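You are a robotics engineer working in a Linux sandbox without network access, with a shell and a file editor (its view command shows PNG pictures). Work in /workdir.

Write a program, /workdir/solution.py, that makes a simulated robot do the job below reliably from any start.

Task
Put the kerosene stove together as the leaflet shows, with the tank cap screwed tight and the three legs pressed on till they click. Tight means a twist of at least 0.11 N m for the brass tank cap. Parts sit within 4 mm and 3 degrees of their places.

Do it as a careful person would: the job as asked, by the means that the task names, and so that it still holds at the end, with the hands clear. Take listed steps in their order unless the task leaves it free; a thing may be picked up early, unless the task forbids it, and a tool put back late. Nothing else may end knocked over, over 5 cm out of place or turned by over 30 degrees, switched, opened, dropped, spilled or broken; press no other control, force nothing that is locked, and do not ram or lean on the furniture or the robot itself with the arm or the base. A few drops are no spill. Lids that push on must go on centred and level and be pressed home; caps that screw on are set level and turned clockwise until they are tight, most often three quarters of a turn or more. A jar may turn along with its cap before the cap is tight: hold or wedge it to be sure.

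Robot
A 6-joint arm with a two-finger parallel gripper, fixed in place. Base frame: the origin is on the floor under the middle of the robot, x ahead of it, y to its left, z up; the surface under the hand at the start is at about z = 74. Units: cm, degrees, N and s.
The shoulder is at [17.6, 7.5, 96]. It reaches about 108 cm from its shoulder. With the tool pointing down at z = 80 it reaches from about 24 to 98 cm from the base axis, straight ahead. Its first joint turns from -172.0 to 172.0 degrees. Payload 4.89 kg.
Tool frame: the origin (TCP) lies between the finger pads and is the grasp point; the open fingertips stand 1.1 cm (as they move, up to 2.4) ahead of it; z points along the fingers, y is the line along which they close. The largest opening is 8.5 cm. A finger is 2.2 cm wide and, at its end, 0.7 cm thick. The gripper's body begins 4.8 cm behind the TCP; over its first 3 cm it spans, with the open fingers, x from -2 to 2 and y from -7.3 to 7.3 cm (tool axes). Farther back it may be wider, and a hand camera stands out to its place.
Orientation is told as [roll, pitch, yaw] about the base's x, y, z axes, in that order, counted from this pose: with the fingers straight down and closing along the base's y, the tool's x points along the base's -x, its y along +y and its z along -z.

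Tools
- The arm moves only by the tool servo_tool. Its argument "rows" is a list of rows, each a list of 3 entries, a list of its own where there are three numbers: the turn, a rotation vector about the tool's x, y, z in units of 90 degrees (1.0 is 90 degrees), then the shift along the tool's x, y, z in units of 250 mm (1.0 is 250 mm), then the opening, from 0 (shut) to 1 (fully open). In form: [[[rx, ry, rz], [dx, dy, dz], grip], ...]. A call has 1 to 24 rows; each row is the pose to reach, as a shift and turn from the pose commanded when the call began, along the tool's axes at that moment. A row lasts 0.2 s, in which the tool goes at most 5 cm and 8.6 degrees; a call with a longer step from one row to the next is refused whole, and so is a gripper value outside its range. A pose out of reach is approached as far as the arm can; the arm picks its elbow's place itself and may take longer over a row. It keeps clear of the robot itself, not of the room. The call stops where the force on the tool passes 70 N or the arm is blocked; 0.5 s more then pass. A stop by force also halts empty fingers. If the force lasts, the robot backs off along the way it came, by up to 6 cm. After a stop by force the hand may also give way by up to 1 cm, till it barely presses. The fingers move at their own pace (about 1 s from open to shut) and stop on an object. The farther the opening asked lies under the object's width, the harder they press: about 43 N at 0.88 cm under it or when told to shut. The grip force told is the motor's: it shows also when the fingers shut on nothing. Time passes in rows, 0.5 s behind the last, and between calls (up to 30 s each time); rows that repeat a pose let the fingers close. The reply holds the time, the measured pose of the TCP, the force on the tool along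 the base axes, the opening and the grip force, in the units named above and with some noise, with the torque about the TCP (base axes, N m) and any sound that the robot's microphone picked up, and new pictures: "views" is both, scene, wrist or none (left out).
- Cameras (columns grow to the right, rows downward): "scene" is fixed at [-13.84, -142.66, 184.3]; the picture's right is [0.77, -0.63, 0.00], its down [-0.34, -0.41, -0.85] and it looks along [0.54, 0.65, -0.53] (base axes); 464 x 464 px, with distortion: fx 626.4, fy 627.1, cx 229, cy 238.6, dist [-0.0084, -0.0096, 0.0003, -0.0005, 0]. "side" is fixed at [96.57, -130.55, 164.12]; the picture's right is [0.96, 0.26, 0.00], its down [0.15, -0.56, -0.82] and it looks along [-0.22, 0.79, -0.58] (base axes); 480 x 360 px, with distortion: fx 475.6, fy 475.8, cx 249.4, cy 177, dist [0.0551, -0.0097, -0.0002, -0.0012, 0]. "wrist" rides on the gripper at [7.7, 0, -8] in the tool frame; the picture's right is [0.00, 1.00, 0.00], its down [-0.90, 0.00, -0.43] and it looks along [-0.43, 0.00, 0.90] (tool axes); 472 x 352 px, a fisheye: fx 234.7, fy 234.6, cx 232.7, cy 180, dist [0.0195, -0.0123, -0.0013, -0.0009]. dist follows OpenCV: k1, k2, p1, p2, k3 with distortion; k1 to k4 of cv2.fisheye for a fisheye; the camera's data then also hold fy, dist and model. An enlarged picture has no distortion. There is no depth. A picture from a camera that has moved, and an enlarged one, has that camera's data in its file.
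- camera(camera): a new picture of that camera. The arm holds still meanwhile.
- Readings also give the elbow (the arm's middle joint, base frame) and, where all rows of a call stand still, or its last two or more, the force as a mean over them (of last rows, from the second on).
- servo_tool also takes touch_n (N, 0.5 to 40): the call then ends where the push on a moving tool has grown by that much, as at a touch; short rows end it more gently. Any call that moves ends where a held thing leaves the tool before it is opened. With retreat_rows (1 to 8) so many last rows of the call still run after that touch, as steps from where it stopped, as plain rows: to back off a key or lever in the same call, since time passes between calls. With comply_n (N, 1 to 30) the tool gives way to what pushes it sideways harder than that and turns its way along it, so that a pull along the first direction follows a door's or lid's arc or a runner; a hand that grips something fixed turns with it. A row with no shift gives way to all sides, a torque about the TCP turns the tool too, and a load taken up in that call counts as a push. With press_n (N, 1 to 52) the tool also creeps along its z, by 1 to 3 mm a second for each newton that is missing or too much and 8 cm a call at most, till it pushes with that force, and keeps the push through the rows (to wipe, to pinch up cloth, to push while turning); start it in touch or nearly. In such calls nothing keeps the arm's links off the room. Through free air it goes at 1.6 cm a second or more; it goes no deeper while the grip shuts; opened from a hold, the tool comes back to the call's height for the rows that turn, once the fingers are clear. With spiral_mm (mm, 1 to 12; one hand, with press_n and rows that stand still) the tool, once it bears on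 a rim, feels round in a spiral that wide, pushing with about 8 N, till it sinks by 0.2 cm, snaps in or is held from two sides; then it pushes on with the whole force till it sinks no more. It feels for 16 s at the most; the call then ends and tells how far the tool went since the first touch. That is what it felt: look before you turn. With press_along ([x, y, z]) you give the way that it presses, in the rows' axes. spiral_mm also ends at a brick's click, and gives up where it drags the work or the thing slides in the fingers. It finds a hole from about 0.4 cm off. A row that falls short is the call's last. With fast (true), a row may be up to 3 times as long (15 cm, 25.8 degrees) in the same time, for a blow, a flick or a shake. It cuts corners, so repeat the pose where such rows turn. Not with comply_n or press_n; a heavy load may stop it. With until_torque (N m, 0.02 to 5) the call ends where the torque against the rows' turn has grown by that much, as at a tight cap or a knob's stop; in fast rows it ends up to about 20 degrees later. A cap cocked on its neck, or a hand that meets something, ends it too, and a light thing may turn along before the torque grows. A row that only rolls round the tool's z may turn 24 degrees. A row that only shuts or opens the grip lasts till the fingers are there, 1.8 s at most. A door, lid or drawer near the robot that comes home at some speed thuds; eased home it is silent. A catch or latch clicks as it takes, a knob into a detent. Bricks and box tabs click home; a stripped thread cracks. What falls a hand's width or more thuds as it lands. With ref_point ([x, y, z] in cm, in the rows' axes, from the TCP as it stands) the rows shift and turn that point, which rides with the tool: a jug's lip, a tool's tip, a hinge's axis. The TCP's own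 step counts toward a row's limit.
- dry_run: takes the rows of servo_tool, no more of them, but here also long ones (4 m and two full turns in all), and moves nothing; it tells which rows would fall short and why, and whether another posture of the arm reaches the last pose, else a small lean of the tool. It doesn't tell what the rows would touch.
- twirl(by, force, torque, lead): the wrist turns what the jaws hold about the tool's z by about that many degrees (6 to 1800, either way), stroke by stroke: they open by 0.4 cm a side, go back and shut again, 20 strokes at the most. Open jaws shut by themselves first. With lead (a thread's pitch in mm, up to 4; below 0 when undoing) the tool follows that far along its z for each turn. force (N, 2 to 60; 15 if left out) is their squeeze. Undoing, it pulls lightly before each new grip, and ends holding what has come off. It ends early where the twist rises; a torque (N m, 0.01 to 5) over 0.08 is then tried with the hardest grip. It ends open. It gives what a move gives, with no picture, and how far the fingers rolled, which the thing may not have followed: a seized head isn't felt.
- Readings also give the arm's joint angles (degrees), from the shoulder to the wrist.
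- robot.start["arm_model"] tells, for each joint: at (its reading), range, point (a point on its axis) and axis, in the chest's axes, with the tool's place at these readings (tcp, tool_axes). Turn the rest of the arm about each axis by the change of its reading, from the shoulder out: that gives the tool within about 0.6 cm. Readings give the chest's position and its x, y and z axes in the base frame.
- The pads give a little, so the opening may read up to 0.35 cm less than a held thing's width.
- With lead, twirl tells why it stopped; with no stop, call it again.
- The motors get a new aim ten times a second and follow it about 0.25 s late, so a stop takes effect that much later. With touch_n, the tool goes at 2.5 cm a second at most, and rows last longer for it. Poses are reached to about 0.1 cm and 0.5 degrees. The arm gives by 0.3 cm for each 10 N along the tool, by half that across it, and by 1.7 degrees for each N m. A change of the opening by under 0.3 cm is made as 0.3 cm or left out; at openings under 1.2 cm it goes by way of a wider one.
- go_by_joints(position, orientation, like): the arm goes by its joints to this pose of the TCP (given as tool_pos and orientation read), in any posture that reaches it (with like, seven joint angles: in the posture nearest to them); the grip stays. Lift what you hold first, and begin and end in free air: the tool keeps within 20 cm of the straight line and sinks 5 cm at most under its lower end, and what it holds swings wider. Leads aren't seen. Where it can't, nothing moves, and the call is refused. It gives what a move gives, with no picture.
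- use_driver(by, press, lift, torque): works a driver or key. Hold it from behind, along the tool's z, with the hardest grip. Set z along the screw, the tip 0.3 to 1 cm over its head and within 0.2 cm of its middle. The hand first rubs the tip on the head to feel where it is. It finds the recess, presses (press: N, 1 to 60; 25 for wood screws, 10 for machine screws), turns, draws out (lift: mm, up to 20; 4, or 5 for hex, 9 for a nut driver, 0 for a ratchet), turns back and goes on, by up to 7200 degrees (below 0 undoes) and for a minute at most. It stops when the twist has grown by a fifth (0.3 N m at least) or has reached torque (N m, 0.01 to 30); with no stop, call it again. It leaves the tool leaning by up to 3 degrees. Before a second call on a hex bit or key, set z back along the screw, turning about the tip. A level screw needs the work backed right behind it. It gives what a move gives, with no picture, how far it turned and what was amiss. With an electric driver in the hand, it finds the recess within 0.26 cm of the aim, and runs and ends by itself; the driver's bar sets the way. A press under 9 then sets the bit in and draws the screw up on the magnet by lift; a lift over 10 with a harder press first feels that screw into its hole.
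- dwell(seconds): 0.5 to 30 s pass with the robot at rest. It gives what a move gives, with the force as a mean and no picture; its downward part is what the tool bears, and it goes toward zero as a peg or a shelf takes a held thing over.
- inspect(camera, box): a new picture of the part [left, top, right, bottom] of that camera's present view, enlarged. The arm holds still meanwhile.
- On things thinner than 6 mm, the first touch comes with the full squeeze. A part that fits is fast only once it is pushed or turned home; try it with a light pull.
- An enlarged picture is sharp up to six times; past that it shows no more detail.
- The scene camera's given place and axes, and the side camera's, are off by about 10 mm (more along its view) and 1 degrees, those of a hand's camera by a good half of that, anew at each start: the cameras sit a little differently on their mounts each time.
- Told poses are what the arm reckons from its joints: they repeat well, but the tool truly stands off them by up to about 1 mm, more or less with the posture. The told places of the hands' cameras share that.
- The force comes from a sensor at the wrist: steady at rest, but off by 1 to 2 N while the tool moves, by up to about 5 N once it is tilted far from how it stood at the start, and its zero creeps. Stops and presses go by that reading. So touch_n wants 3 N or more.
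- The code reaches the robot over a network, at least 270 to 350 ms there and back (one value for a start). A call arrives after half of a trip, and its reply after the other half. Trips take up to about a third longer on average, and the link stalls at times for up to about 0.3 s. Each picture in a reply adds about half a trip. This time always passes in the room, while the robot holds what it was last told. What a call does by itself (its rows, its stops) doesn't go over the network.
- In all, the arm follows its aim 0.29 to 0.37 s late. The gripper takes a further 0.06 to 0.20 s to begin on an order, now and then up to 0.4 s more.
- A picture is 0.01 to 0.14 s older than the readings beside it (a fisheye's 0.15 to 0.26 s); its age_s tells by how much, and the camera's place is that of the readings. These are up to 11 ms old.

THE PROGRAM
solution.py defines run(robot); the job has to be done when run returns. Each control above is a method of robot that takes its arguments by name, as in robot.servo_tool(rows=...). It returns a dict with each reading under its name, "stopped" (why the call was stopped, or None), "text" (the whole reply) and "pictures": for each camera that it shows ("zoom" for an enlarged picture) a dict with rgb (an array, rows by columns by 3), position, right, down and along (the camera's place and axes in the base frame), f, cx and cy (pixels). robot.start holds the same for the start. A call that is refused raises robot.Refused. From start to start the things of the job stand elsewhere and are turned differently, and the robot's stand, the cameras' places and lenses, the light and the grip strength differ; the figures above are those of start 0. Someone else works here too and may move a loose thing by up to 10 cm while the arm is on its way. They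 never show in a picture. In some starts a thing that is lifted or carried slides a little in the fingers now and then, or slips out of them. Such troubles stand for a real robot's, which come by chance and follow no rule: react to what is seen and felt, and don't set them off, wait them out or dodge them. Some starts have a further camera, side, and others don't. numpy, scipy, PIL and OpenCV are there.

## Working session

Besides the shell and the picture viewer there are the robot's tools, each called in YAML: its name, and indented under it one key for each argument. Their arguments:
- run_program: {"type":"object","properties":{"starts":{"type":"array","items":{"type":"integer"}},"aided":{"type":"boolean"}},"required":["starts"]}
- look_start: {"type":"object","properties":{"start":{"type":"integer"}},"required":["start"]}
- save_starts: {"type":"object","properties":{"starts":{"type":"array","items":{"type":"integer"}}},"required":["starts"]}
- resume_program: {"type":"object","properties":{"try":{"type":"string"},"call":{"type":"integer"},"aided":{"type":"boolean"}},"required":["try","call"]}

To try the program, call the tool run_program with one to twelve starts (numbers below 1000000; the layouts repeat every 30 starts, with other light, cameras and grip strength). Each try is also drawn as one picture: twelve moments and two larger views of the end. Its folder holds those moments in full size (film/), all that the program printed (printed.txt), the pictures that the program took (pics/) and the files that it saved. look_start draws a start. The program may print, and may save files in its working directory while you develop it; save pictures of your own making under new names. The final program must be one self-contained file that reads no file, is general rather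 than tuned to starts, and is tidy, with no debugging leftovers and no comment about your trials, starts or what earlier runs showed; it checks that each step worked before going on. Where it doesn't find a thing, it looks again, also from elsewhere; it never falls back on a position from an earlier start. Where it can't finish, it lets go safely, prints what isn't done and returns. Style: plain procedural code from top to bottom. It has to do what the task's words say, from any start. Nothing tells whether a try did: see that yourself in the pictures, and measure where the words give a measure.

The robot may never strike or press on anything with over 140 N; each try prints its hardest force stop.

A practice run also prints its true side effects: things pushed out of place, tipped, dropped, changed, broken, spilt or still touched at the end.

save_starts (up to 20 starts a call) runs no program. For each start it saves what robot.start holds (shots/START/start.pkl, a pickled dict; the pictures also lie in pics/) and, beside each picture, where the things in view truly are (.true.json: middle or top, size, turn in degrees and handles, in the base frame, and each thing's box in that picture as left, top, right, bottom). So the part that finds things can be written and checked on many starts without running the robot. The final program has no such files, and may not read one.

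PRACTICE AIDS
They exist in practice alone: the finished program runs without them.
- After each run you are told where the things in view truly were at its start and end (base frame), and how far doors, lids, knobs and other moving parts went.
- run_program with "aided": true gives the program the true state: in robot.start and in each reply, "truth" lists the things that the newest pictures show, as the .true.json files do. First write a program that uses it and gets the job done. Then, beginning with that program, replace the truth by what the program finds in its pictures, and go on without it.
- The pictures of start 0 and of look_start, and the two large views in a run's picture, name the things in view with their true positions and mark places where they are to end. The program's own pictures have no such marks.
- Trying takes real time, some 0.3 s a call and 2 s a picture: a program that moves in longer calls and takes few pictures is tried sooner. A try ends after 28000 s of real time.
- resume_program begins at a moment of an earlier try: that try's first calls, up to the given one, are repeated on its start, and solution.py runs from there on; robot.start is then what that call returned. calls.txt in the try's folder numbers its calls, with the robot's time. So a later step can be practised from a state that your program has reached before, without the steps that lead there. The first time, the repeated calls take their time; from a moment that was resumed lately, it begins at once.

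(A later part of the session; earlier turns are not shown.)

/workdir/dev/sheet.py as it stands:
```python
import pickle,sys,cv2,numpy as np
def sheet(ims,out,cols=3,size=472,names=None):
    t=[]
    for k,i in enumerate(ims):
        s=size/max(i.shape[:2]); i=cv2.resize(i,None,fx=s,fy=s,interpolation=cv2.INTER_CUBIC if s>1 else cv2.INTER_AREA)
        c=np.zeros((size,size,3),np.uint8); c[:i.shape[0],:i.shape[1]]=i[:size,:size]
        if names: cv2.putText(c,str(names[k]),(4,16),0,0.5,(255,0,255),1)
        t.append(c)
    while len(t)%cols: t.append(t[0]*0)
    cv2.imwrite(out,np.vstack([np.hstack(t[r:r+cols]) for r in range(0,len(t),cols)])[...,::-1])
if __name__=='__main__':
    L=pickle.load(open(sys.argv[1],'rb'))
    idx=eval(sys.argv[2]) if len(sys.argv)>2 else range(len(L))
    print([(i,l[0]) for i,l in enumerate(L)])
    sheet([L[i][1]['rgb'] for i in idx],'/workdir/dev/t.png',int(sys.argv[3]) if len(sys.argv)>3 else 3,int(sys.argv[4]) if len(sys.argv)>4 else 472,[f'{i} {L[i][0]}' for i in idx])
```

resume_program:
  try: "011_start25"
  call: 125
  aided: true

```text
start 25: the program ran to its end; ended at 358 s after 94 calls; force stops 0; side effects: none; picture: runs/012_start25/film.png
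truly, at the start (base frame, cm): stove tank middle [65.0, 5.0, 79.1], turned -90.0 degrees; narrow flame sleeve middle [44.4, -25.2, 77.3], turned 79.0 degrees; wide flame sleeve middle [47.5, -39.3, 78.1], turned -171.0 degrees; heat jacket middle [72.8, -44.4, 78.9], turned -8.0 degrees; flame spreader middle [40.3, -7.5, 75.1], turned 104.0 degrees; stove top ring middle [64.1, 37.4, 74.8], turned -82.0 degrees; pan support middle [74.0, -18.5, 75.6], turned -45.0 degrees; brass tank cap middle [45.2, 45.1, 74.7], turned 108.0 degrees; stove leg middle [43.2, 25.9, 82.6], turned -100.0 degrees; stove leg middle [42.2, 20.2, 82.6], turned -100.0 degrees; stove leg middle [41.2, 14.5, 82.6], turned -100.0 degrees; peg board middle [42.2, 20.2, 75.4], turned -100.0 degrees; stove leaflet middle [95.0, 0.7, 87.3], turned -90.0 degrees
truly, at the end (base frame, cm): stove tank middle [65.1, 4.8, 79.1], turned -92.0 degrees; narrow flame sleeve middle [65.2, 4.9, 86.7], turned 80.0 degrees; wide flame sleeve middle [65.2, 4.9, 87.5], turned -171.0 degrees; heat jacket middle [65.2, 4.9, 88.3], turned -8.0 degrees; flame spreader middle [65.1, 4.8, 90.5], turned 104.0 degrees; stove top ring middle [64.1, 37.4, 74.8], turned -82.0 degrees; pan support middle [74.0, -18.5, 75.6], turned -45.0 degrees; brass tank cap middle [54.8, 3.2, 81.2], turned -149.0 degrees; stove leg middle [75.9, 4.5, 86.2], turned -90.0 degrees; stove leg middle [60.0, 14.3, 86.2], turned -150.0 degrees; stove leg middle [59.5, -4.4, 86.2], turned -30.0 degrees; stove leaflet middle [95.0, 0.7, 87.3], turned -90.0 degrees; peg board middle [42.3, 20.3, 75.4], turned -100.0 degrees
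]}
   truth {'name': 'stove leg', 'centre': [60.0, 14.3, 86.2], 'size': [1.9, 1.9, 14.4], 'yaw': -150.0, 'tilt': 0, 'foot_top_z': [79.0, 93.4]}
   truth {'name': 'stove leg', 'centre': [59.4, -4.3, 86.5], 'size': [1.9, 1.9, 14.4], 'yaw': -31.0, 'tilt': 0, 'foot_top_z': [79.3, 93.7]}
press10: t=344.8 p=[59.4, -4.31, 88.73] o=[0.0, 0.1, 59.8] F=[-2.0, -0.1, 9.6] T=[0.08, -0.08, 0.01] w=1.66 g=42.9 None {'mean force': [-1.86, -0.03, 7.77]}
press20: t=346.7 p=[59.41, -4.3, 88.72] o=[-0.1, 0.2, 59.8] F=[-3.1, -0.3, 19.0] T=[0.07, 0.05, 0.0] w=1.66 g=42.6 None {'mean force': [-3.08, -0.18, 17.74]}
press30: t=348.6 p=[59.42, -4.4, 88.62] o=[0.0, -0.1, 59.8] F=[-5.0, -1.3, 28.3] T=[0.28, 0.12, 0.0] w=1.66 g=42.8 None {'mean force': [-4.57, -0.51, 26.81], 'heard': 'snap'}
press45: t=350.5 p=[59.45, -4.43, 88.62] o=[-0.3, -0.1, 59.8] F=[-9.5, 0.2, 42.6] T=[0.23, 0.09, -0.01] w=1.66 g=43.5 None {'mean force': [-8.58, -0.07, 41.53]}
   truth {'name': 'stove tank', 'centre': [65.1, 4.8, 79.1], 'size': [25.0, 25.0, 10.2], 'yaw': -92.0, 'tilt': 0, 'foot_top_z': [74.0, 84.2]}
   truth {'name': 'brass tank cap', 'centre': [54.8, 3.3, 81.2], 'size': [2.9, 2.9, 1.5], 'yaw': -149.0, 'tilt': 0, 'foot_top_z': [80.4, 81.9]}
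   truth {'name': 'stove leg', 'centre': [75.9, 4.5, 86.2], 'size': [1.9, 1.9, 14.4], 'yaw': -90.0, 'tilt': 0, 'foot_top_z': [79.0, 93.4]}
   truth {'name': 'stove leg', 'centre': [60.0, 14.3, 86.2], 'size': [1.9, 1.9, 14.4], 'yaw': -150.0, 'tilt': 0, 'foot_top_z': [79.0, 93.4]}
   truth {'name': 'stove leg', 'centre': [59.4, -4.4, 86.2], 'size': [1.9, 1.9, 14.4], 'yaw': -31.0, 'tilt': 0, 'foot_top_z': [79.0, 93.4]}
open: t=354.1 p=[59.54, -4.46, 88.62] o=[-0.6, -0.1, 59.9] F=[-0.9, -0.4, 0.1] T=[0.04, -0.14, 0.0] w=3.97 g=0.1 None {'mean force': [-1.0, -0.4, 0.14]}
   truth {'name': 'stove tank', 'centre': [65.1, 4.8, 79.1], 'size': [25.0, 25.0, 10.2], 'yaw': -92.0, 'tilt': 0, 'foot_top_z': [74.0, 84.2]}
   truth {'name': 'brass tank cap', 'centre': [54.8, 3.2, 81.2], 'size': [2.9, 2.9, 1.5], 'yaw': -149.0, 'tilt': 0, 'foot_top_z': [80.4, 81.9]}
   truth {'name': 'stove leg', 'centre': [75.9, 4.5, 86.2], 'size': [1.9, 1.9, 14.4], 'yaw': -90.0, 'tilt': 0, 'foot_top_z': [79.0, 93.4]}
   truth {'name': 'stove leg', 'centre': [60.0, 14.3, 86.2], 'size': [1.9, 1.9, 14.4], 'yaw': -150.0, 'tilt': 0, 'foot_top_z': [79.0, 93.4]}
   truth {'name': 'stove leg', 'centre': [59.5, -4.4, 86.2], 'size': [1.9, 1.9, 14.4], 'yaw': -30.0, 'tilt': 0, 'foot_top_z': [79.0, 93.4]}
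```

```bash
cd /workdir; R=$(ls -d runs/* | tail -1); echo $R; sed -e 's/the force on the tool changed.*//' -e "s/'size': [^]]*], //" $R/printed.txt | awk '!/truth/ || !seen[$0]++' | cut -c1-330; python3 dev/sheet.py $R/log.pkl "range(14)" 4
```

```text
runs/012_start25
   truth {'name': 'stove leg', 'centre': [43.2, 25.9, 82.6], 'yaw': -100.0, 'tilt': 0, 'foot_top_z': [75.4, 89.8]}
   truth {'name': 'stove leg', 'centre': [42.2, 20.2, 82.6], 'yaw': -100.0, 'tilt': 0, 'foot_top_z': [75.4, 89.8]}
   truth {'name': 'stove leg', 'centre': [41.2, 14.5, 82.6], 'yaw': -100.0, 'tilt': 0, 'foot_top_z': [75.4, 89.8]}
at leg: t=236.9 p=[43.35, 26.11, 86.63] o=[0.0, -0.1, -10.1] F=[-0.9, -0.2, 0.8] T=[0.04, -0.12, 0.0] w=4.0 g=0.0 None {}
grip: t=238.8 p=[43.35, 26.11, 86.63] o=[-0.1, -0.2, -10.1] F=[-0.9, -0.7, 0.8] T=[0.01, -0.12, 0.0] w=1.66 g=42.6 None {'mean force': [-0.91, -0.36, 0.7]}
lift: t=242.3 p=[43.32, 26.1, 89.14] o=[0.0, -0.1, -10.1] F=[-0.9, -0.6, 0.0] T=[0.1, -0.11, 0.0] w=1.66 g=43.2 None {}
held: t=243.6 p=[43.33, 26.11, 89.13] o=[0.0, -0.1, -10.1] F=[-0.5, -0.4, 0.0] T=[0.06, -0.06, 0.0] w=1.66 g=43.4 None {'mean force': [-0.74, -0.32, -0.14]}
   truth {'name': 'stove leg', 'centre': [43.2, 26.1, 85.1], 'yaw': -100.0, 'tilt': 0, 'foot_top_z': [77.9, 92.3]}
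   truth {'name': 'peg board', 'centre': [42.2, 20.2, 75.4], 'yaw': -100.0, 'tilt': 0, 'foot_top_z': [74.0, 76.8]}
   truth {'name': 'stove leg', 'centre': [75.8, 4.5, 88.5], 'yaw': -90.0, 'tilt': 0, 'foot_top_z': [81.3, 95.7]}
touch expect 90.19999999999999: t=257.7 p=[75.92, 4.44, 90.37] o=[0.2, 0.1, -0.1] F=[-0.3, 0.1, 1.2] T=[0.03, -0.1, 0.0] w=1.66 g=43.2 stopped in row 14: 
   truth {'name': 'stove leg', 'centre': [75.8, 4.5, 86.3], 'yaw': -90.0, 'tilt': 0, 'foot_top_z': [79.1, 93.5]}
press10: t=260.4 p=[75.93, 4.39, 90.36] o=[0.4, 0.0, -0.1] F=[-1.3, 0.7, 8.8] T=[0.1, 0.01, 0.01] w=1.66 g=43.1 None {'mean force': [-1.11, 0.25, 7.93]}
press20: t=262.3 p=[75.94, 4.43, 90.27] o=[0.4, 0.0, -0.1] F=[-6.8, 0.2, 18.7] T=[0.28, 0.12, 0.0] w=1.66 g=42.4 None {'mean force': [-2.6, 0.98, 17.9], 'heard': 'snap'}
press30: t=264.2 p=[75.95, 4.42, 90.26] o=[0.3, -0.1, -0.1] F=[-7.4, 0.3, 31.2] T=[0.18, 0.17, 0.01] w=1.66 g=42.7 None {'mean force': [-6.58, 0.09, 27.91]}
press45: t=266.1 p=[75.99, 4.4, 90.22] o=[0.1, -0.6, -0.1] F=[-7.9, 2.2, 43.5] T=[0.06, 0.12, 0.0] w=1.66 g=43.0 None {'mean force': [-8.75, 1.38, 41.7]}
   truth {'name': 'stove tank', 'centre': [65.0, 4.7, 79.1], 'yaw': -92.0, 'tilt': 0, 'foot_top_z': [74.0, 84.2]}
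   truth {'name': 'brass tank cap', 'centre': [54.7, 3.2, 81.2], 'yaw': -149.0, 'tilt': 0, 'foot_top_z': [80.4, 81.9]}
   truth {'name': 'stove leg', 'centre': [75.8, 4.4, 86.2], 'yaw': -90.0, 'tilt': 0, 'foot_top_z': [79.0, 93.4]}
   truth {'name': 'stove leg', 'centre': [75.9, 4.4, 86.2], 'yaw': -90.0, 'tilt': 0, 'foot_top_z': [79.0, 93.4]}
open: t=269.5 p=[75.98, 4.42, 90.18] o=[0.1, -0.8, -0.1] F=[-0.5, -0.3, 0.5] T=[0.06, -0.07, 0.03] w=4.0 g=0.0 None {'mean force': [-0.57, -0.31, 0.29]}
   truth {'name': 'stove tank', 'centre': [65.1, 4.7, 79.1], 'yaw': -92.0, 'tilt': 0, 'foot_top_z': [74.0, 84.2]}
   truth {'name': 'brass tank cap', 'centre': [54.8, 3.2, 81.2], 'yaw': -149.0, 'tilt': 0, 'foot_top_z': [80.4, 81.9]}
at leg: t=279.7 p=[42.3, 20.35, 86.45] o=[0.1, 0.1, -10.1] F=[-0.5, -0.1, 0.7] T=[0.02, -0.07, 0.0] w=4.0 g=0.1 None {}
grip: t=281.6 p=[42.3, 20.35, 86.44] o=[0.1, 0.1, -10.1] F=[-0.8, -0.4, 0.8] T=[0.06, -0.11, 0.0] w=1.66 g=43.1 None {'mean force': [-0.48, -0.26, 0.69]}
lift: t=285.2 p=[42.32, 20.35, 88.96] o=[0.1, 0.1, -10.1] F=[-0.5, -0.5, -0.6] T=[0.08, -0.1, -0.01] w=1.66 g=43.4 None {}
held: t=286.5 p=[42.33, 20.35, 88.95] o=[0.1, 0.1, -10.1] F=[-0.6, -0.5, -0.8] T=[0.08, -0.1, 0.0] w=1.66 g=43.1 None {'mean force': [-0.59, -0.29, -0.7]}
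   truth {'name': 'stove leg', 'centre': [42.3, 20.4, 85.1], 'yaw': -100.0, 'tilt': 0, 'foot_top_z': [77.9, 92.3]}
   truth {'name': 'stove leg', 'centre': [41.2, 14.6, 82.6], 'yaw': -100.0, 'tilt': 0, 'foot_top_z': [75.4, 89.8]}
   truth {'name': 'peg board', 'centre': [42.3, 20.3, 75.4], 'yaw': -100.0, 'tilt': 0, 'foot_top_z': [74.0, 76.8]}
   truth {'name': 'stove leg', 'centre': [60.0, 14.4, 88.6], 'yaw': -150.0, 'tilt': 0, 'foot_top_z': [81.4, 95.8]}
touch expect 92.19999999999999: t=298.5 p=[60.03, 14.3, 90.2] o=[-0.1, -0.2, -60.0] F=[-1.3, -0.5, 0.9] T=[0.02, -0.08, 0.01] w=1.66 g=43.3 stopped in row 14: 
   truth {'name': 'stove leg', 'centre': [60.0, 14.3, 86.3], 'yaw': -150.0, 'tilt': 1, 'foot_top_z': [79.1, 93.5]}
press10: t=301.3 p=[60.08, 14.33, 90.19] o=[-0.3, -0.1, -60.1] F=[-3.1, -1.3, 10.3] T=[-0.03, 0.11, 0.01] w=1.66 g=42.9 None {'mean force': [-2.92, -1.32, 8.71]}
press20: t=303.1 p=[60.09, 14.32, 90.16] o=[-0.2, -0.1, -60.0] F=[-3.7, -0.9, 19.0] T=[0.05, 0.24, 0.0] w=1.66 g=42.8 None {'mean force': [-3.87, -0.84, 17.68]}
press30: t=305.1 p=[60.0, 14.26, 90.04] o=[0.4, 0.0, -60.0] F=[-7.0, -2.3, 28.8] T=[0.15, 0.15, 0.0] w=1.66 g=43.2 None {'mean force': [-5.5, -1.56, 27.15], 'heard': 'snap'}
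press45: t=306.9 p=[60.03, 14.27, 89.99] o=[0.6, -0.3, -60.1] F=[-10.4, -5.2, 43.8] T=[0.08, 0.06, 0.01] w=1.66 g=43.5 None {'mean force': [-9.84, -4.84, 41.52]}
   truth {'name': 'stove tank', 'centre': [65.1, 4.8, 79.1], 'yaw': -92.0, 'tilt': 0, 'foot_top_z': [74.0, 84.2]}
   truth {'name': 'stove leg', 'centre': [60.0, 14.3, 86.2], 'yaw': -150.0, 'tilt': 0, 'foot_top_z': [79.0, 93.4]}
open: t=310.6 p=[60.01, 14.26, 89.98] o=[0.9, -0.3, -60.1] F=[0.1, -0.3, 0.6] T=[0.04, 0.01, -0.01] w=3.97 g=0.0 None {'mean force': [-0.16, -0.6, 0.8]}
   truth {'name': 'brass tank cap', 'centre': [54.8, 3.3, 81.2], 'yaw': -149.0, 'tilt': 0, 'foot_top_z': [80.4, 81.9]}
at leg: t=321.3 p=[41.33, 14.66, 84.97] o=[0.0, 0.1, -10.0] F=[-0.8, -0.2, 2.6] T=[0.02, -0.11, 0.0] w=3.97 g=0.0 stopped in row 17: 
grip: t=323.6 p=[41.32, 14.67, 84.98] o=[0.0, 0.1, -10.0] F=[-0.8, -0.5, 0.8] T=[0.01, -0.12, -0.01] w=1.66 g=43.3 None {'mean force': [-0.82, 0.04, 0.78]}
lift: t=327.8 p=[41.27, 14.67, 88.24] o=[0.0, 0.1, -10.0] F=[-0.3, -0.3, -0.4] T=[0.04, -0.04, -0.02] w=1.66 g=42.7 None {}
held: t=329.1 p=[41.28, 14.67, 88.24] o=[0.0, 0.1, -10.0] F=[-0.7, -0.1, -0.3] T=[0.01, -0.09, -0.02] w=1.66 g=43.1 None {'mean force': [-0.59, -0.18, -0.36]}
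   truth {'name': 'stove leg', 'centre': [41.2, 14.6, 85.8], 'yaw': -100.0, 'tilt': 0, 'foot_top_z': [78.6, 93.0]}
   truth {'name': 'stove leg', 'centre': [59.4, -4.3, 89.3], 'yaw': -31.0, 'tilt': 0, 'foot_top_z': [82.1, 96.5]}
touch expect 89.39999999999999: t=342.0 p=[59.41, -4.32, 88.9] o=[0.0, 0.1, 59.8] F=[-0.9, -0.2, 0.4] T=[0.03, -0.13, 0.01] w=1.66 g=43.2 None {}
   truth {'name': 'stove leg', 'centre': [59.4, -4.3, 86.5], 'yaw': -31.0, 'tilt': 0, 'foot_top_z': [79.3, 93.7]}
press10: t=344.8 p=[59.4, -4.31, 88.73] o=[0.0, 0.1, 59.8] F=[-2.0, -0.1, 9.6] T=[0.08, -0.08, 0.01] w=1.66 g=42.9 None {'mean force': [-1.86, -0.03, 7.77]}
press20: t=346.7 p=[59.41, -4.3, 88.72] o=[-0.1, 0.2, 59.8] F=[-3.1, -0.3, 19.0] T=[0.07, 0.05, 0.0] w=1.66 g=42.6 None {'mean force': [-3.08, -0.18, 17.74]}
press30: t=348.6 p=[59.42, -4.4, 88.62] o=[0.0, -0.1, 59.8] F=[-5.0, -1.3, 28.3] T=[0.28, 0.12, 0.0] w=1.66 g=42.8 None {'mean force': [-4.57, -0.51, 26.81], 'heard': 'snap'}
press45: t=350.5 p=[59.45, -4.43, 88.62] o=[-0.3, -0.1, 59.8] F=[-9.5, 0.2, 42.6] T=[0.23, 0.09, -0.01] w=1.66 g=43.5 None {'mean force': [-8.58, -0.07, 41.53]}
   truth {'name': 'stove leg', 'centre': [75.9, 4.5, 86.2], 'yaw': -90.0, 'tilt': 0, 'foot_top_z': [79.0, 93.4]}
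   truth {'name': 'stove leg', 'centre': [59.4, -4.4, 86.2], 'yaw': -31.0, 'tilt': 0, 'foot_top_z': [79.0, 93.4]}
open: t=354.1 p=[59.54, -4.46, 88.62] o=[-0.6, -0.1, 59.9] F=[-0.9, -0.4, 0.1] T=[0.04, -0.14, 0.0] w=3.97 g=0.1 None {'mean force': [-1.0, -0.4, 0.14]}
   truth {'name': 'stove leg', 'centre': [59.5, -4.4, 86.2], 'yaw': -30.0, 'tilt': 0, 'foot_top_z': [79.0, 93.4]}
[(0, 'leg'), (1, 'leg'), (2, 'leg'), (3, 'leg'), (4, 'leg'), (5, 'leg'), (6, 'leg'), (7, 'leg'), (8, 'leg'), (9, 'leg'), (10, 'leg'), (11, 'leg'), (12, 'done'), (13, 'done')]
```

View /workdir/dev/t.png

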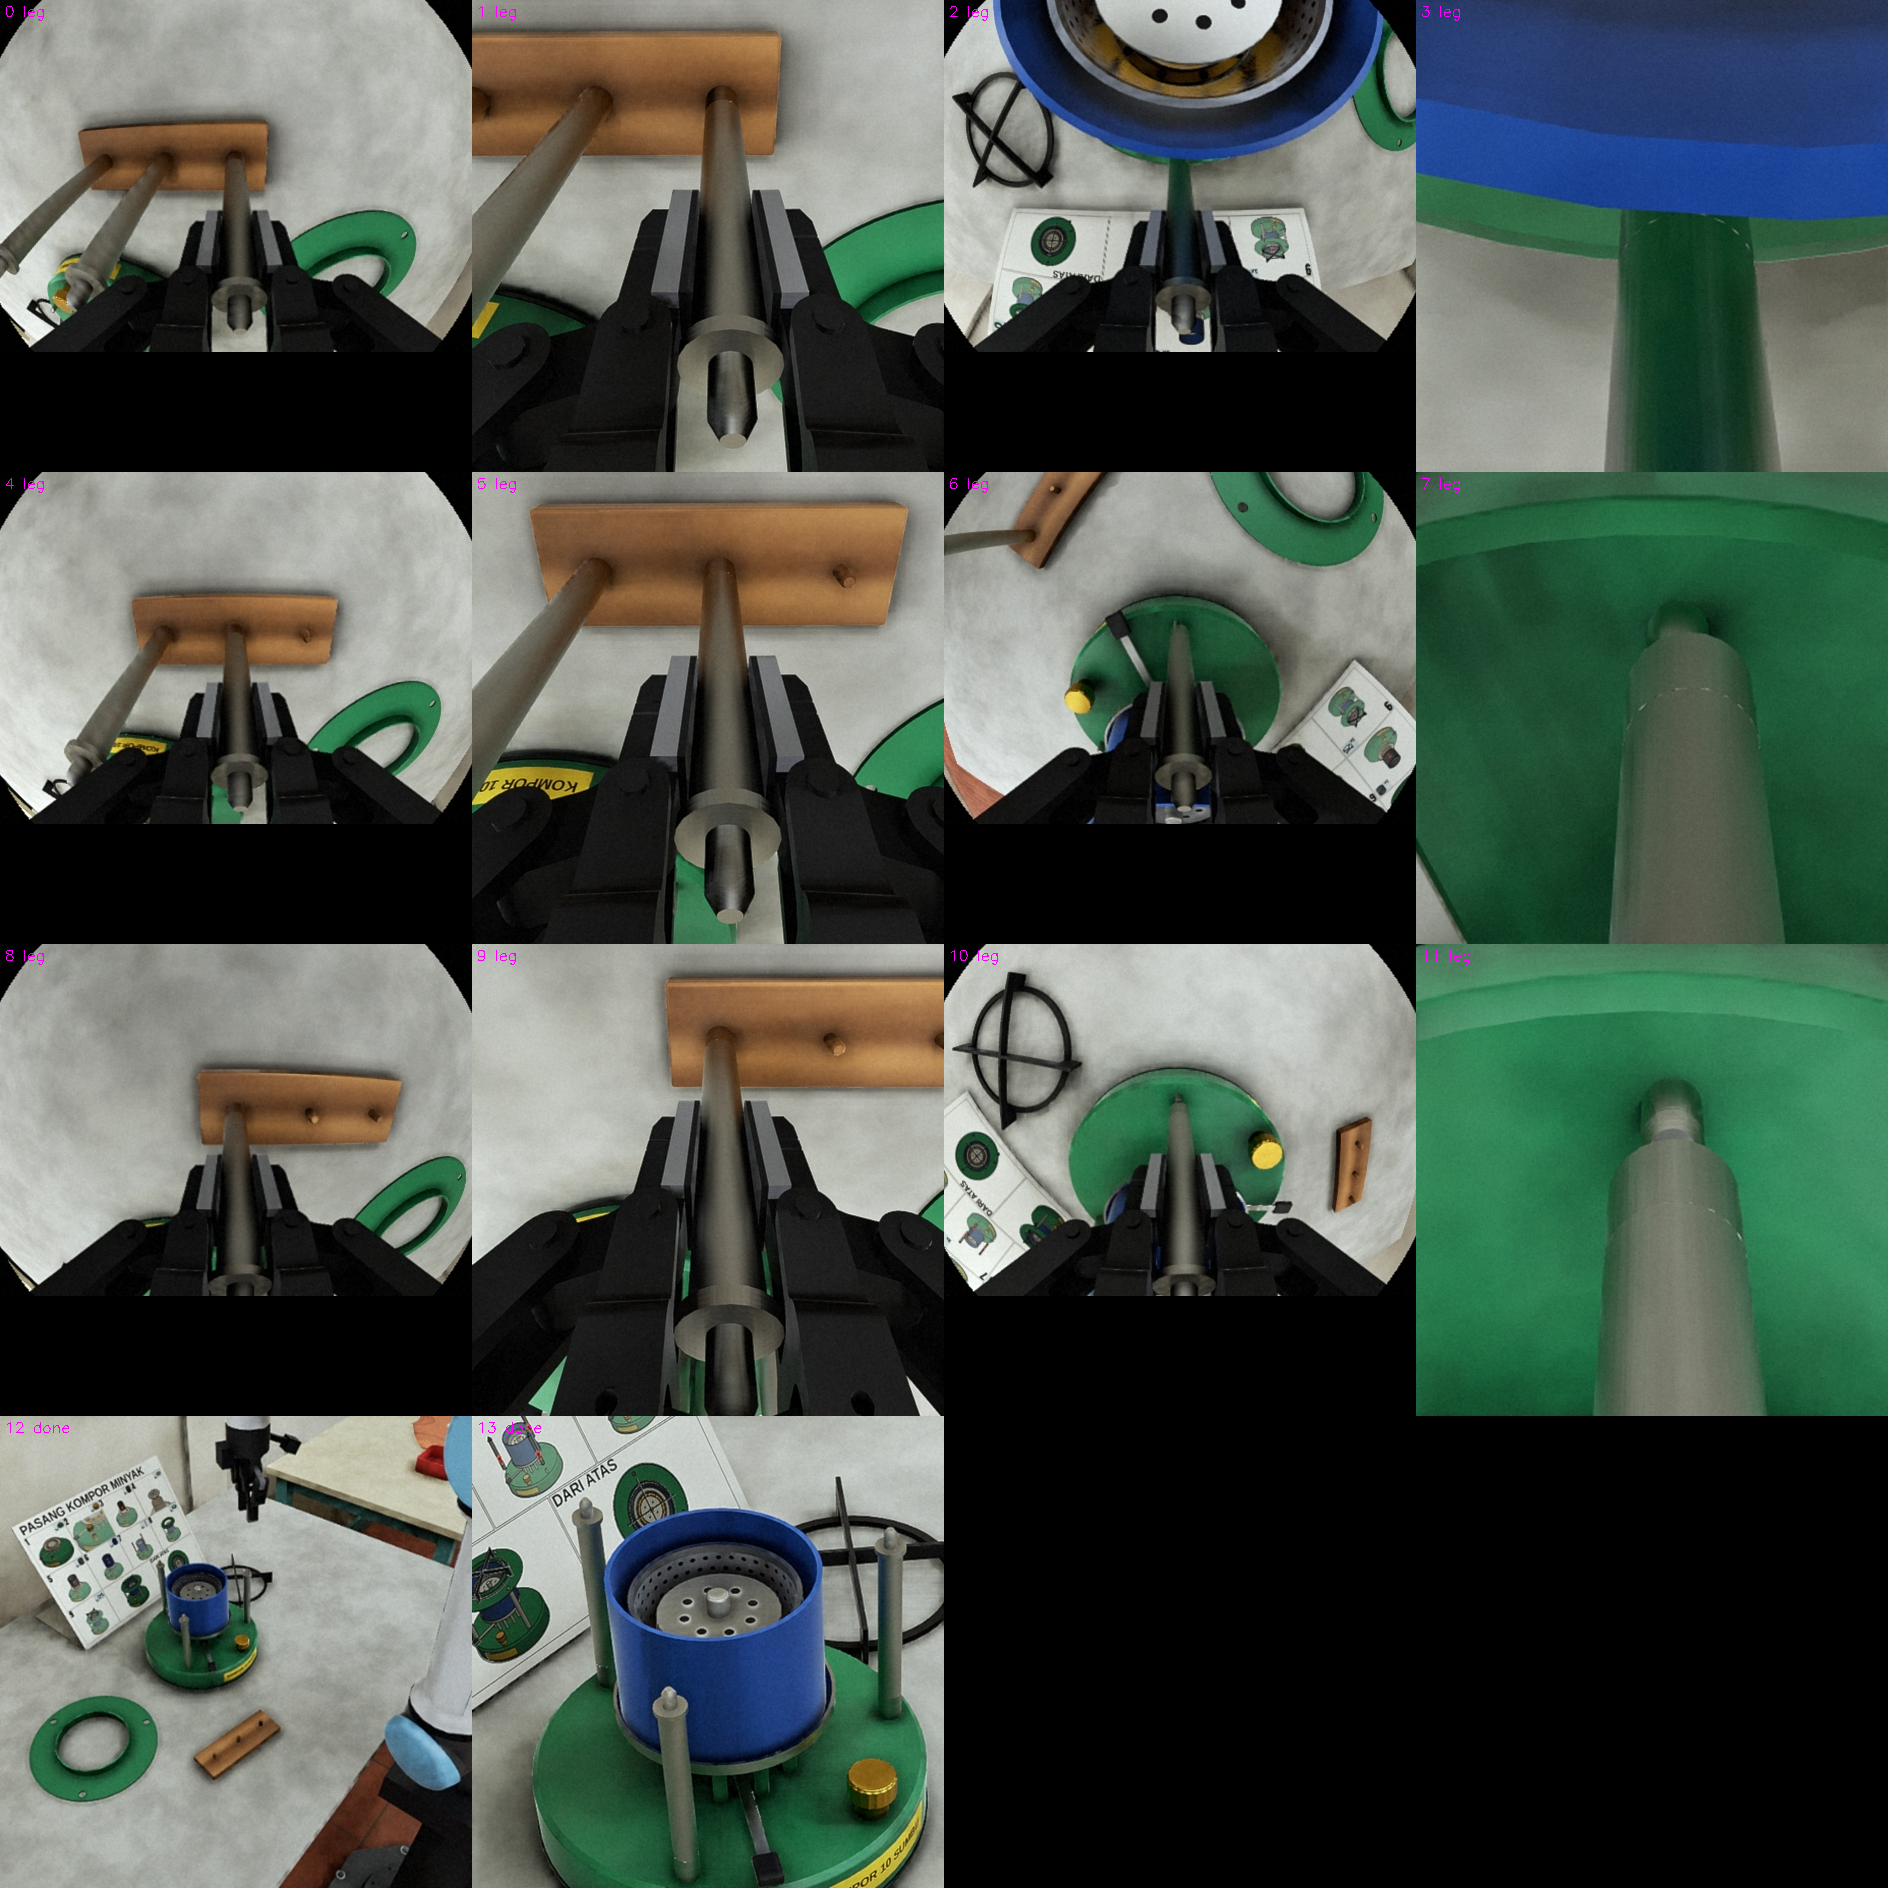

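```bash
cd /workdir; ls; ls dev runs; cat dev/lib1.py; cat dev/e7.py; cat dev/e8.py
```

```text
dev
pics
runs
shots
solution.py
start0
dev:
all_scene.png
all_side.png
all_wrist.png
an.py
e1.py
e2.py
e3.py
e4.py
e5.py
e6.py
e7.py
e8.py
he25.npy
he25b.npy
lib0.py
lib1.py
m1.py
m2.py
m3.py
m4.py
m5.py
sheet.py
summ.py
summ.txt
summ2.py
t.png
t1.png
t2.png

runs:
003_start25
004_start25
005_start25
006_start25
007_start25
008_start25
009_start25
010_start25
011_start25
012_start25
import numpy as np, cv2, pickle, time
from scipy.spatial.transform import Rotation as Rot
np.set_printoptions(suppress=True,legacy='1.25')
R0=np.diag([-1.,1,-1])
S={}
LOG=[]
def ori(yaw,pitch=0,roll=0):
    return Rot.from_euler('z',yaw,degrees=True).as_matrix()@Rot.from_euler('xy',[roll,pitch],degrees=True).as_matrix()@R0
def note(r):
    if 'tool_pos' in r:
        S['p']=np.array(r['tool_pos'],float); S['R']=Rot.from_euler('xyz',r['orientation'],degrees=True).as_matrix()@R0; S['r']=r
    if r.get('truth'):
        S['truth']=r['truth']
    return r
def sync(): S['cp'],S['cR']=S['p'].copy(),S['R'].copy()
def init(robot,g=1.0):
    S['robot']=robot; S['g']=g; note(robot.start); sync()
def brief(tag,r=None):
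    r=r or S['r']
    extra={k:v for k,v in r.items() if k not in ('text','pictures','truth','time','tool_pos','orientation','contact_force','wrist_torque','opening','finger_force','joint angles','elbow','chest position','chest axes','stopped','arm_model',"joints allow a turn about the tool's z of")}
    print(f"{tag}: t={r['time']} p={r['tool_pos']} o={r['orientation']} F={r['contact_force']} T={r['wrist_torque']} w={r['opening']} g={r['finger_force']} {str(r['stopped'])[:150]} {extra}")
def move(p=None,R=None,g=None,step=4.5,astep=8.0,hold=0,tag=None,**kw):
    p=S['cp'] if p is None else np.array(p,float); R=S['cR'] if R is None else R
    if g is not None: S['g']=g/8.5
    while True:
        d=S['cR'].T@(p-S['cp']); w=Rot.from_matrix(S['cR'].T@R).as_rotvec(degrees=True)
        n=max(1,int(np.ceil(max(np.linalg.norm(d)/step,np.linalg.norm(w)/astep))))
        m=min(n,24-hold)
        rows=[[list(w*k/n/90),list(d*k/n/25),S['g']] for k in range(1,m+1)]
        rows+=[rows[-1]]*hold
        r=note(S['robot'].servo_tool(rows=rows,**kw))
        if r['stopped'] or 'press_n' in kw or 'comply_n' in kw:
            if 'comply_n' in kw or 'spiral_mm' in kw or np.linalg.norm(w)>1: sync()
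            else:
                u=S['cR']@d/np.linalg.norm(d) if np.linalg.norm(d)>1e-6 else S['cR'][:,2]
                S['cp']=S['cp']+u*((S['p']-S['cp'])@u)
        else:
            S['cp']=S['cp']+S['cR']@d*m/n; S['cR']=S['cR']@Rot.from_rotvec(w*m/n,degrees=True).as_matrix()
        if tag or r['stopped']: brief(tag or 'move',r)
        if m==n or r['stopped']: return r
def up(z,**kw): return move(np.r_[S['cp'][:2],z],**kw)
def over(xy,yaw,z,g=None):
    if S['cp'][2]<z: up(z)
    return move(np.r_[xy[:2],z],ori(yaw),g)
def grip(w,tag=None): return move(g=w,hold=1,tag=tag)
def dwell(tag=None,s=0.5):
    r=note(S['robot'].dwell(seconds=s))
    if tag: brief(tag)
    return r
def look(*names):
    r=S['robot'].camera(camera='side'); t=r['truth']; r=S['robot'].camera(camera='scene'); t=t+[x for x in r['truth'] if x not in t]
    S['truth']=t
    for x in t:
        if any(n in x['name'] for n in names): print('   truth',x)
def T(name,i=0):
    return [t for t in S['truth'] if t['name']==name][i]
def C(name,i=0): return np.array(T(name,i)['centre'][:2])+S.get('off',0)
def D(a): return np.array([np.cos(np.radians(a)),np.sin(np.radians(a))])
def project(c,P):
    q=(np.atleast_2d(P)-c['position'])@np.array([c['right'],c['down'],c['along']]).T
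    if c.get('model')=='fisheye':
        r=np.hypot(q[:,0],q[:,1])+1e-9; t=np.arctan2(r,q[:,2]); k=c['dist']
        td=t*(1+k[0]*t**2+k[1]*t**4+k[2]*t**6+k[3]*t**8); x=q[:,0]/r*td; y=q[:,1]/r*td
    else:
        x=q[:,0]/q[:,2]; y=q[:,1]/q[:,2]
    return np.c_[x*c['f']+c['cx'],y*c.get('fy',c['f'])+c['cy']]
def pic(name,cam='wrist'):
    r=S['robot'].camera(camera=cam); c=r['pictures'][cam]; S['pic_'+cam]=c
    LOG.append((name,c,S['p'],S['R'])); return c
def zoom(name,P,rad,cam='wrist'):
    c=S['pic_'+cam] if cam=='wrist' else S['robot'].start['pictures'].get(cam) or S.get('pic_'+cam) or pic(name,cam); u=project(c,P)[0]; h=rad*c['f']/np.linalg.norm(np.array(P)-c['position'])
    H,W=c['rgb'].shape[:2]
    box=[int(max(0,u[0]-h)),int(max(0,u[1]-h)),int(min(W,u[0]+h)),int(min(H,u[1]+h))]
    r=S['robot'].inspect(camera=cam,box=box); z=r['pictures']['zoom']
    LOG.append((name,z,S['p'],S['R'])); return z
def save():
    pickle.dump(LOG,open('log.pkl','wb'))
def aim(P,yaw,dist,pitch=0):
    R=ori(yaw,pitch); a=R@np.array([-0.43,0,0.903]); c=np.array(P)-a*dist
    return c-R@np.array([7.7,0,-8]),R
def run(robot):
    try: main(robot)
    finally: save()
def cap(robot):
    tank=C('stove tank'); neck=tank+10.4*D(190)
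    c=C('brass tank cap')
    over(c,0,102,5); up(80); up(76.7,tag='at cap'); grip(0,'grip'); up(82,tag='lift')
    over(neck,100,102); up(85)
    up(82,step=0.2,touch_n=4,tag='touch'); 
    move(hold=3,press_n=6,spiral_mm=3,tag='spiral'); look('cap','tank')
    r=move(R=ori(0),astep=15,press_n=4,until_torque=0.2,tag=f'turn');look('cap','tank')
    move(R=ori(-80),astep=15,press_n=4,until_torque=0.2,tag=f'turn');look('cap','tank')
    for k in range(6):
        r=note(robot.twirl(by=300,force=30,torque=0.2,lead=2)); brief('twirl'); sync();look('cap','tank')
        if r['stopped'] or r['fingers rolled']<290: print(r['text']); break
    S['g']=r['opening']/8.5
    up(100); look('cap','tank')
def put(xy,yaw,z,name,g):
    over(xy,yaw,108); up(z+1.6); 
    up(z-0.6,step=0.2,touch_n=3,tag=f'put {name} expect {z}'); look(name); grip(g,'open'); up(108); look(name,'tank')
def main(robot):
    init(robot); S['off']=np.array([0.05,0.1])
    cap(robot)
    tank=C('stove tank')
    # narrow, by the wall
    for name,r,h,depth,g in (('narrow flame sleeve',3.44,6.6,1.8,2.5),('flame spreader',0,2.2,1.2,3.5),('wide flame sleeve',4.94,8.2,1.3,1.6),('heat jacket',6.14,9.8,1.4,1.6)):
        look(); c=C(name); tank=C('stove tank'); z=74+h-depth+2.43
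        over(c+[0,r],0,104,g+0.5); up(z+3); up(z,step=0.5,touch_n=6,tag='at '+name); grip(0,'grip'); look(name); up(z+5,tag='lift'); dwell('held'); look(name)
        pic(name); zoom(name,np.r_[c,74+h+5],r+3)
        put(tank+[0,r],0,z+(9.4 if r else 9.4+6.6-0.5),name,g)
    pic('done'); zoom('done',np.r_[tank,88],14,'scene')
def main(robot):
    init(robot,1.6/8.5); S['off']=np.array([0.05,0.1])
    look('leg'); legs=[C('stove leg',i) for i in range(3)]
    tank=C('stove tank'); ty=T('stove tank')['yaw']+90
    for i,(a,zg) in enumerate(((0,86.6),(120,88.6),(240,85.8))):
        c=legs[i]; 
        over(c,80-90,104,4); up(94); up(zg,step=0.5,touch_n=6,tag='at leg'); grip(0,'grip'); pic('leg'); zoom('leg',np.r_[c,84],6)
        up(zg+2.5,step=0.3,tag='lift'); dwell('held'); look('leg','peg'); up(110)
        yaw={0:0,120:-60,240:60}[a]; s=tank+10.8*D(a+ty)
        over(s,yaw,110); up(zg+3.6+2.4); pic('leg'); zoom('leg',np.r_[s,81],3); look('leg')
        up(zg+3.6-0.5,step=0.2,touch_n=4,tag=f'touch expect {zg+3.6}');look('leg')
        if S['p'][2]>zg+3.6+1.2:
            move(hold=3,press_n=6,spiral_mm=3,tag='spiral'); look('leg')
        for f in (10,20,30,45):
            r=move(hold=4,press_n=f,tag=f'press{f}')
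            if 'click' in r['text']: print(r['text']); break
        look('leg','tank')
        grip(4,'open'); up(110); look('leg','tank')
    pic('done','scene');zoom('done',np.r_[tank,88],14,'scene')
```

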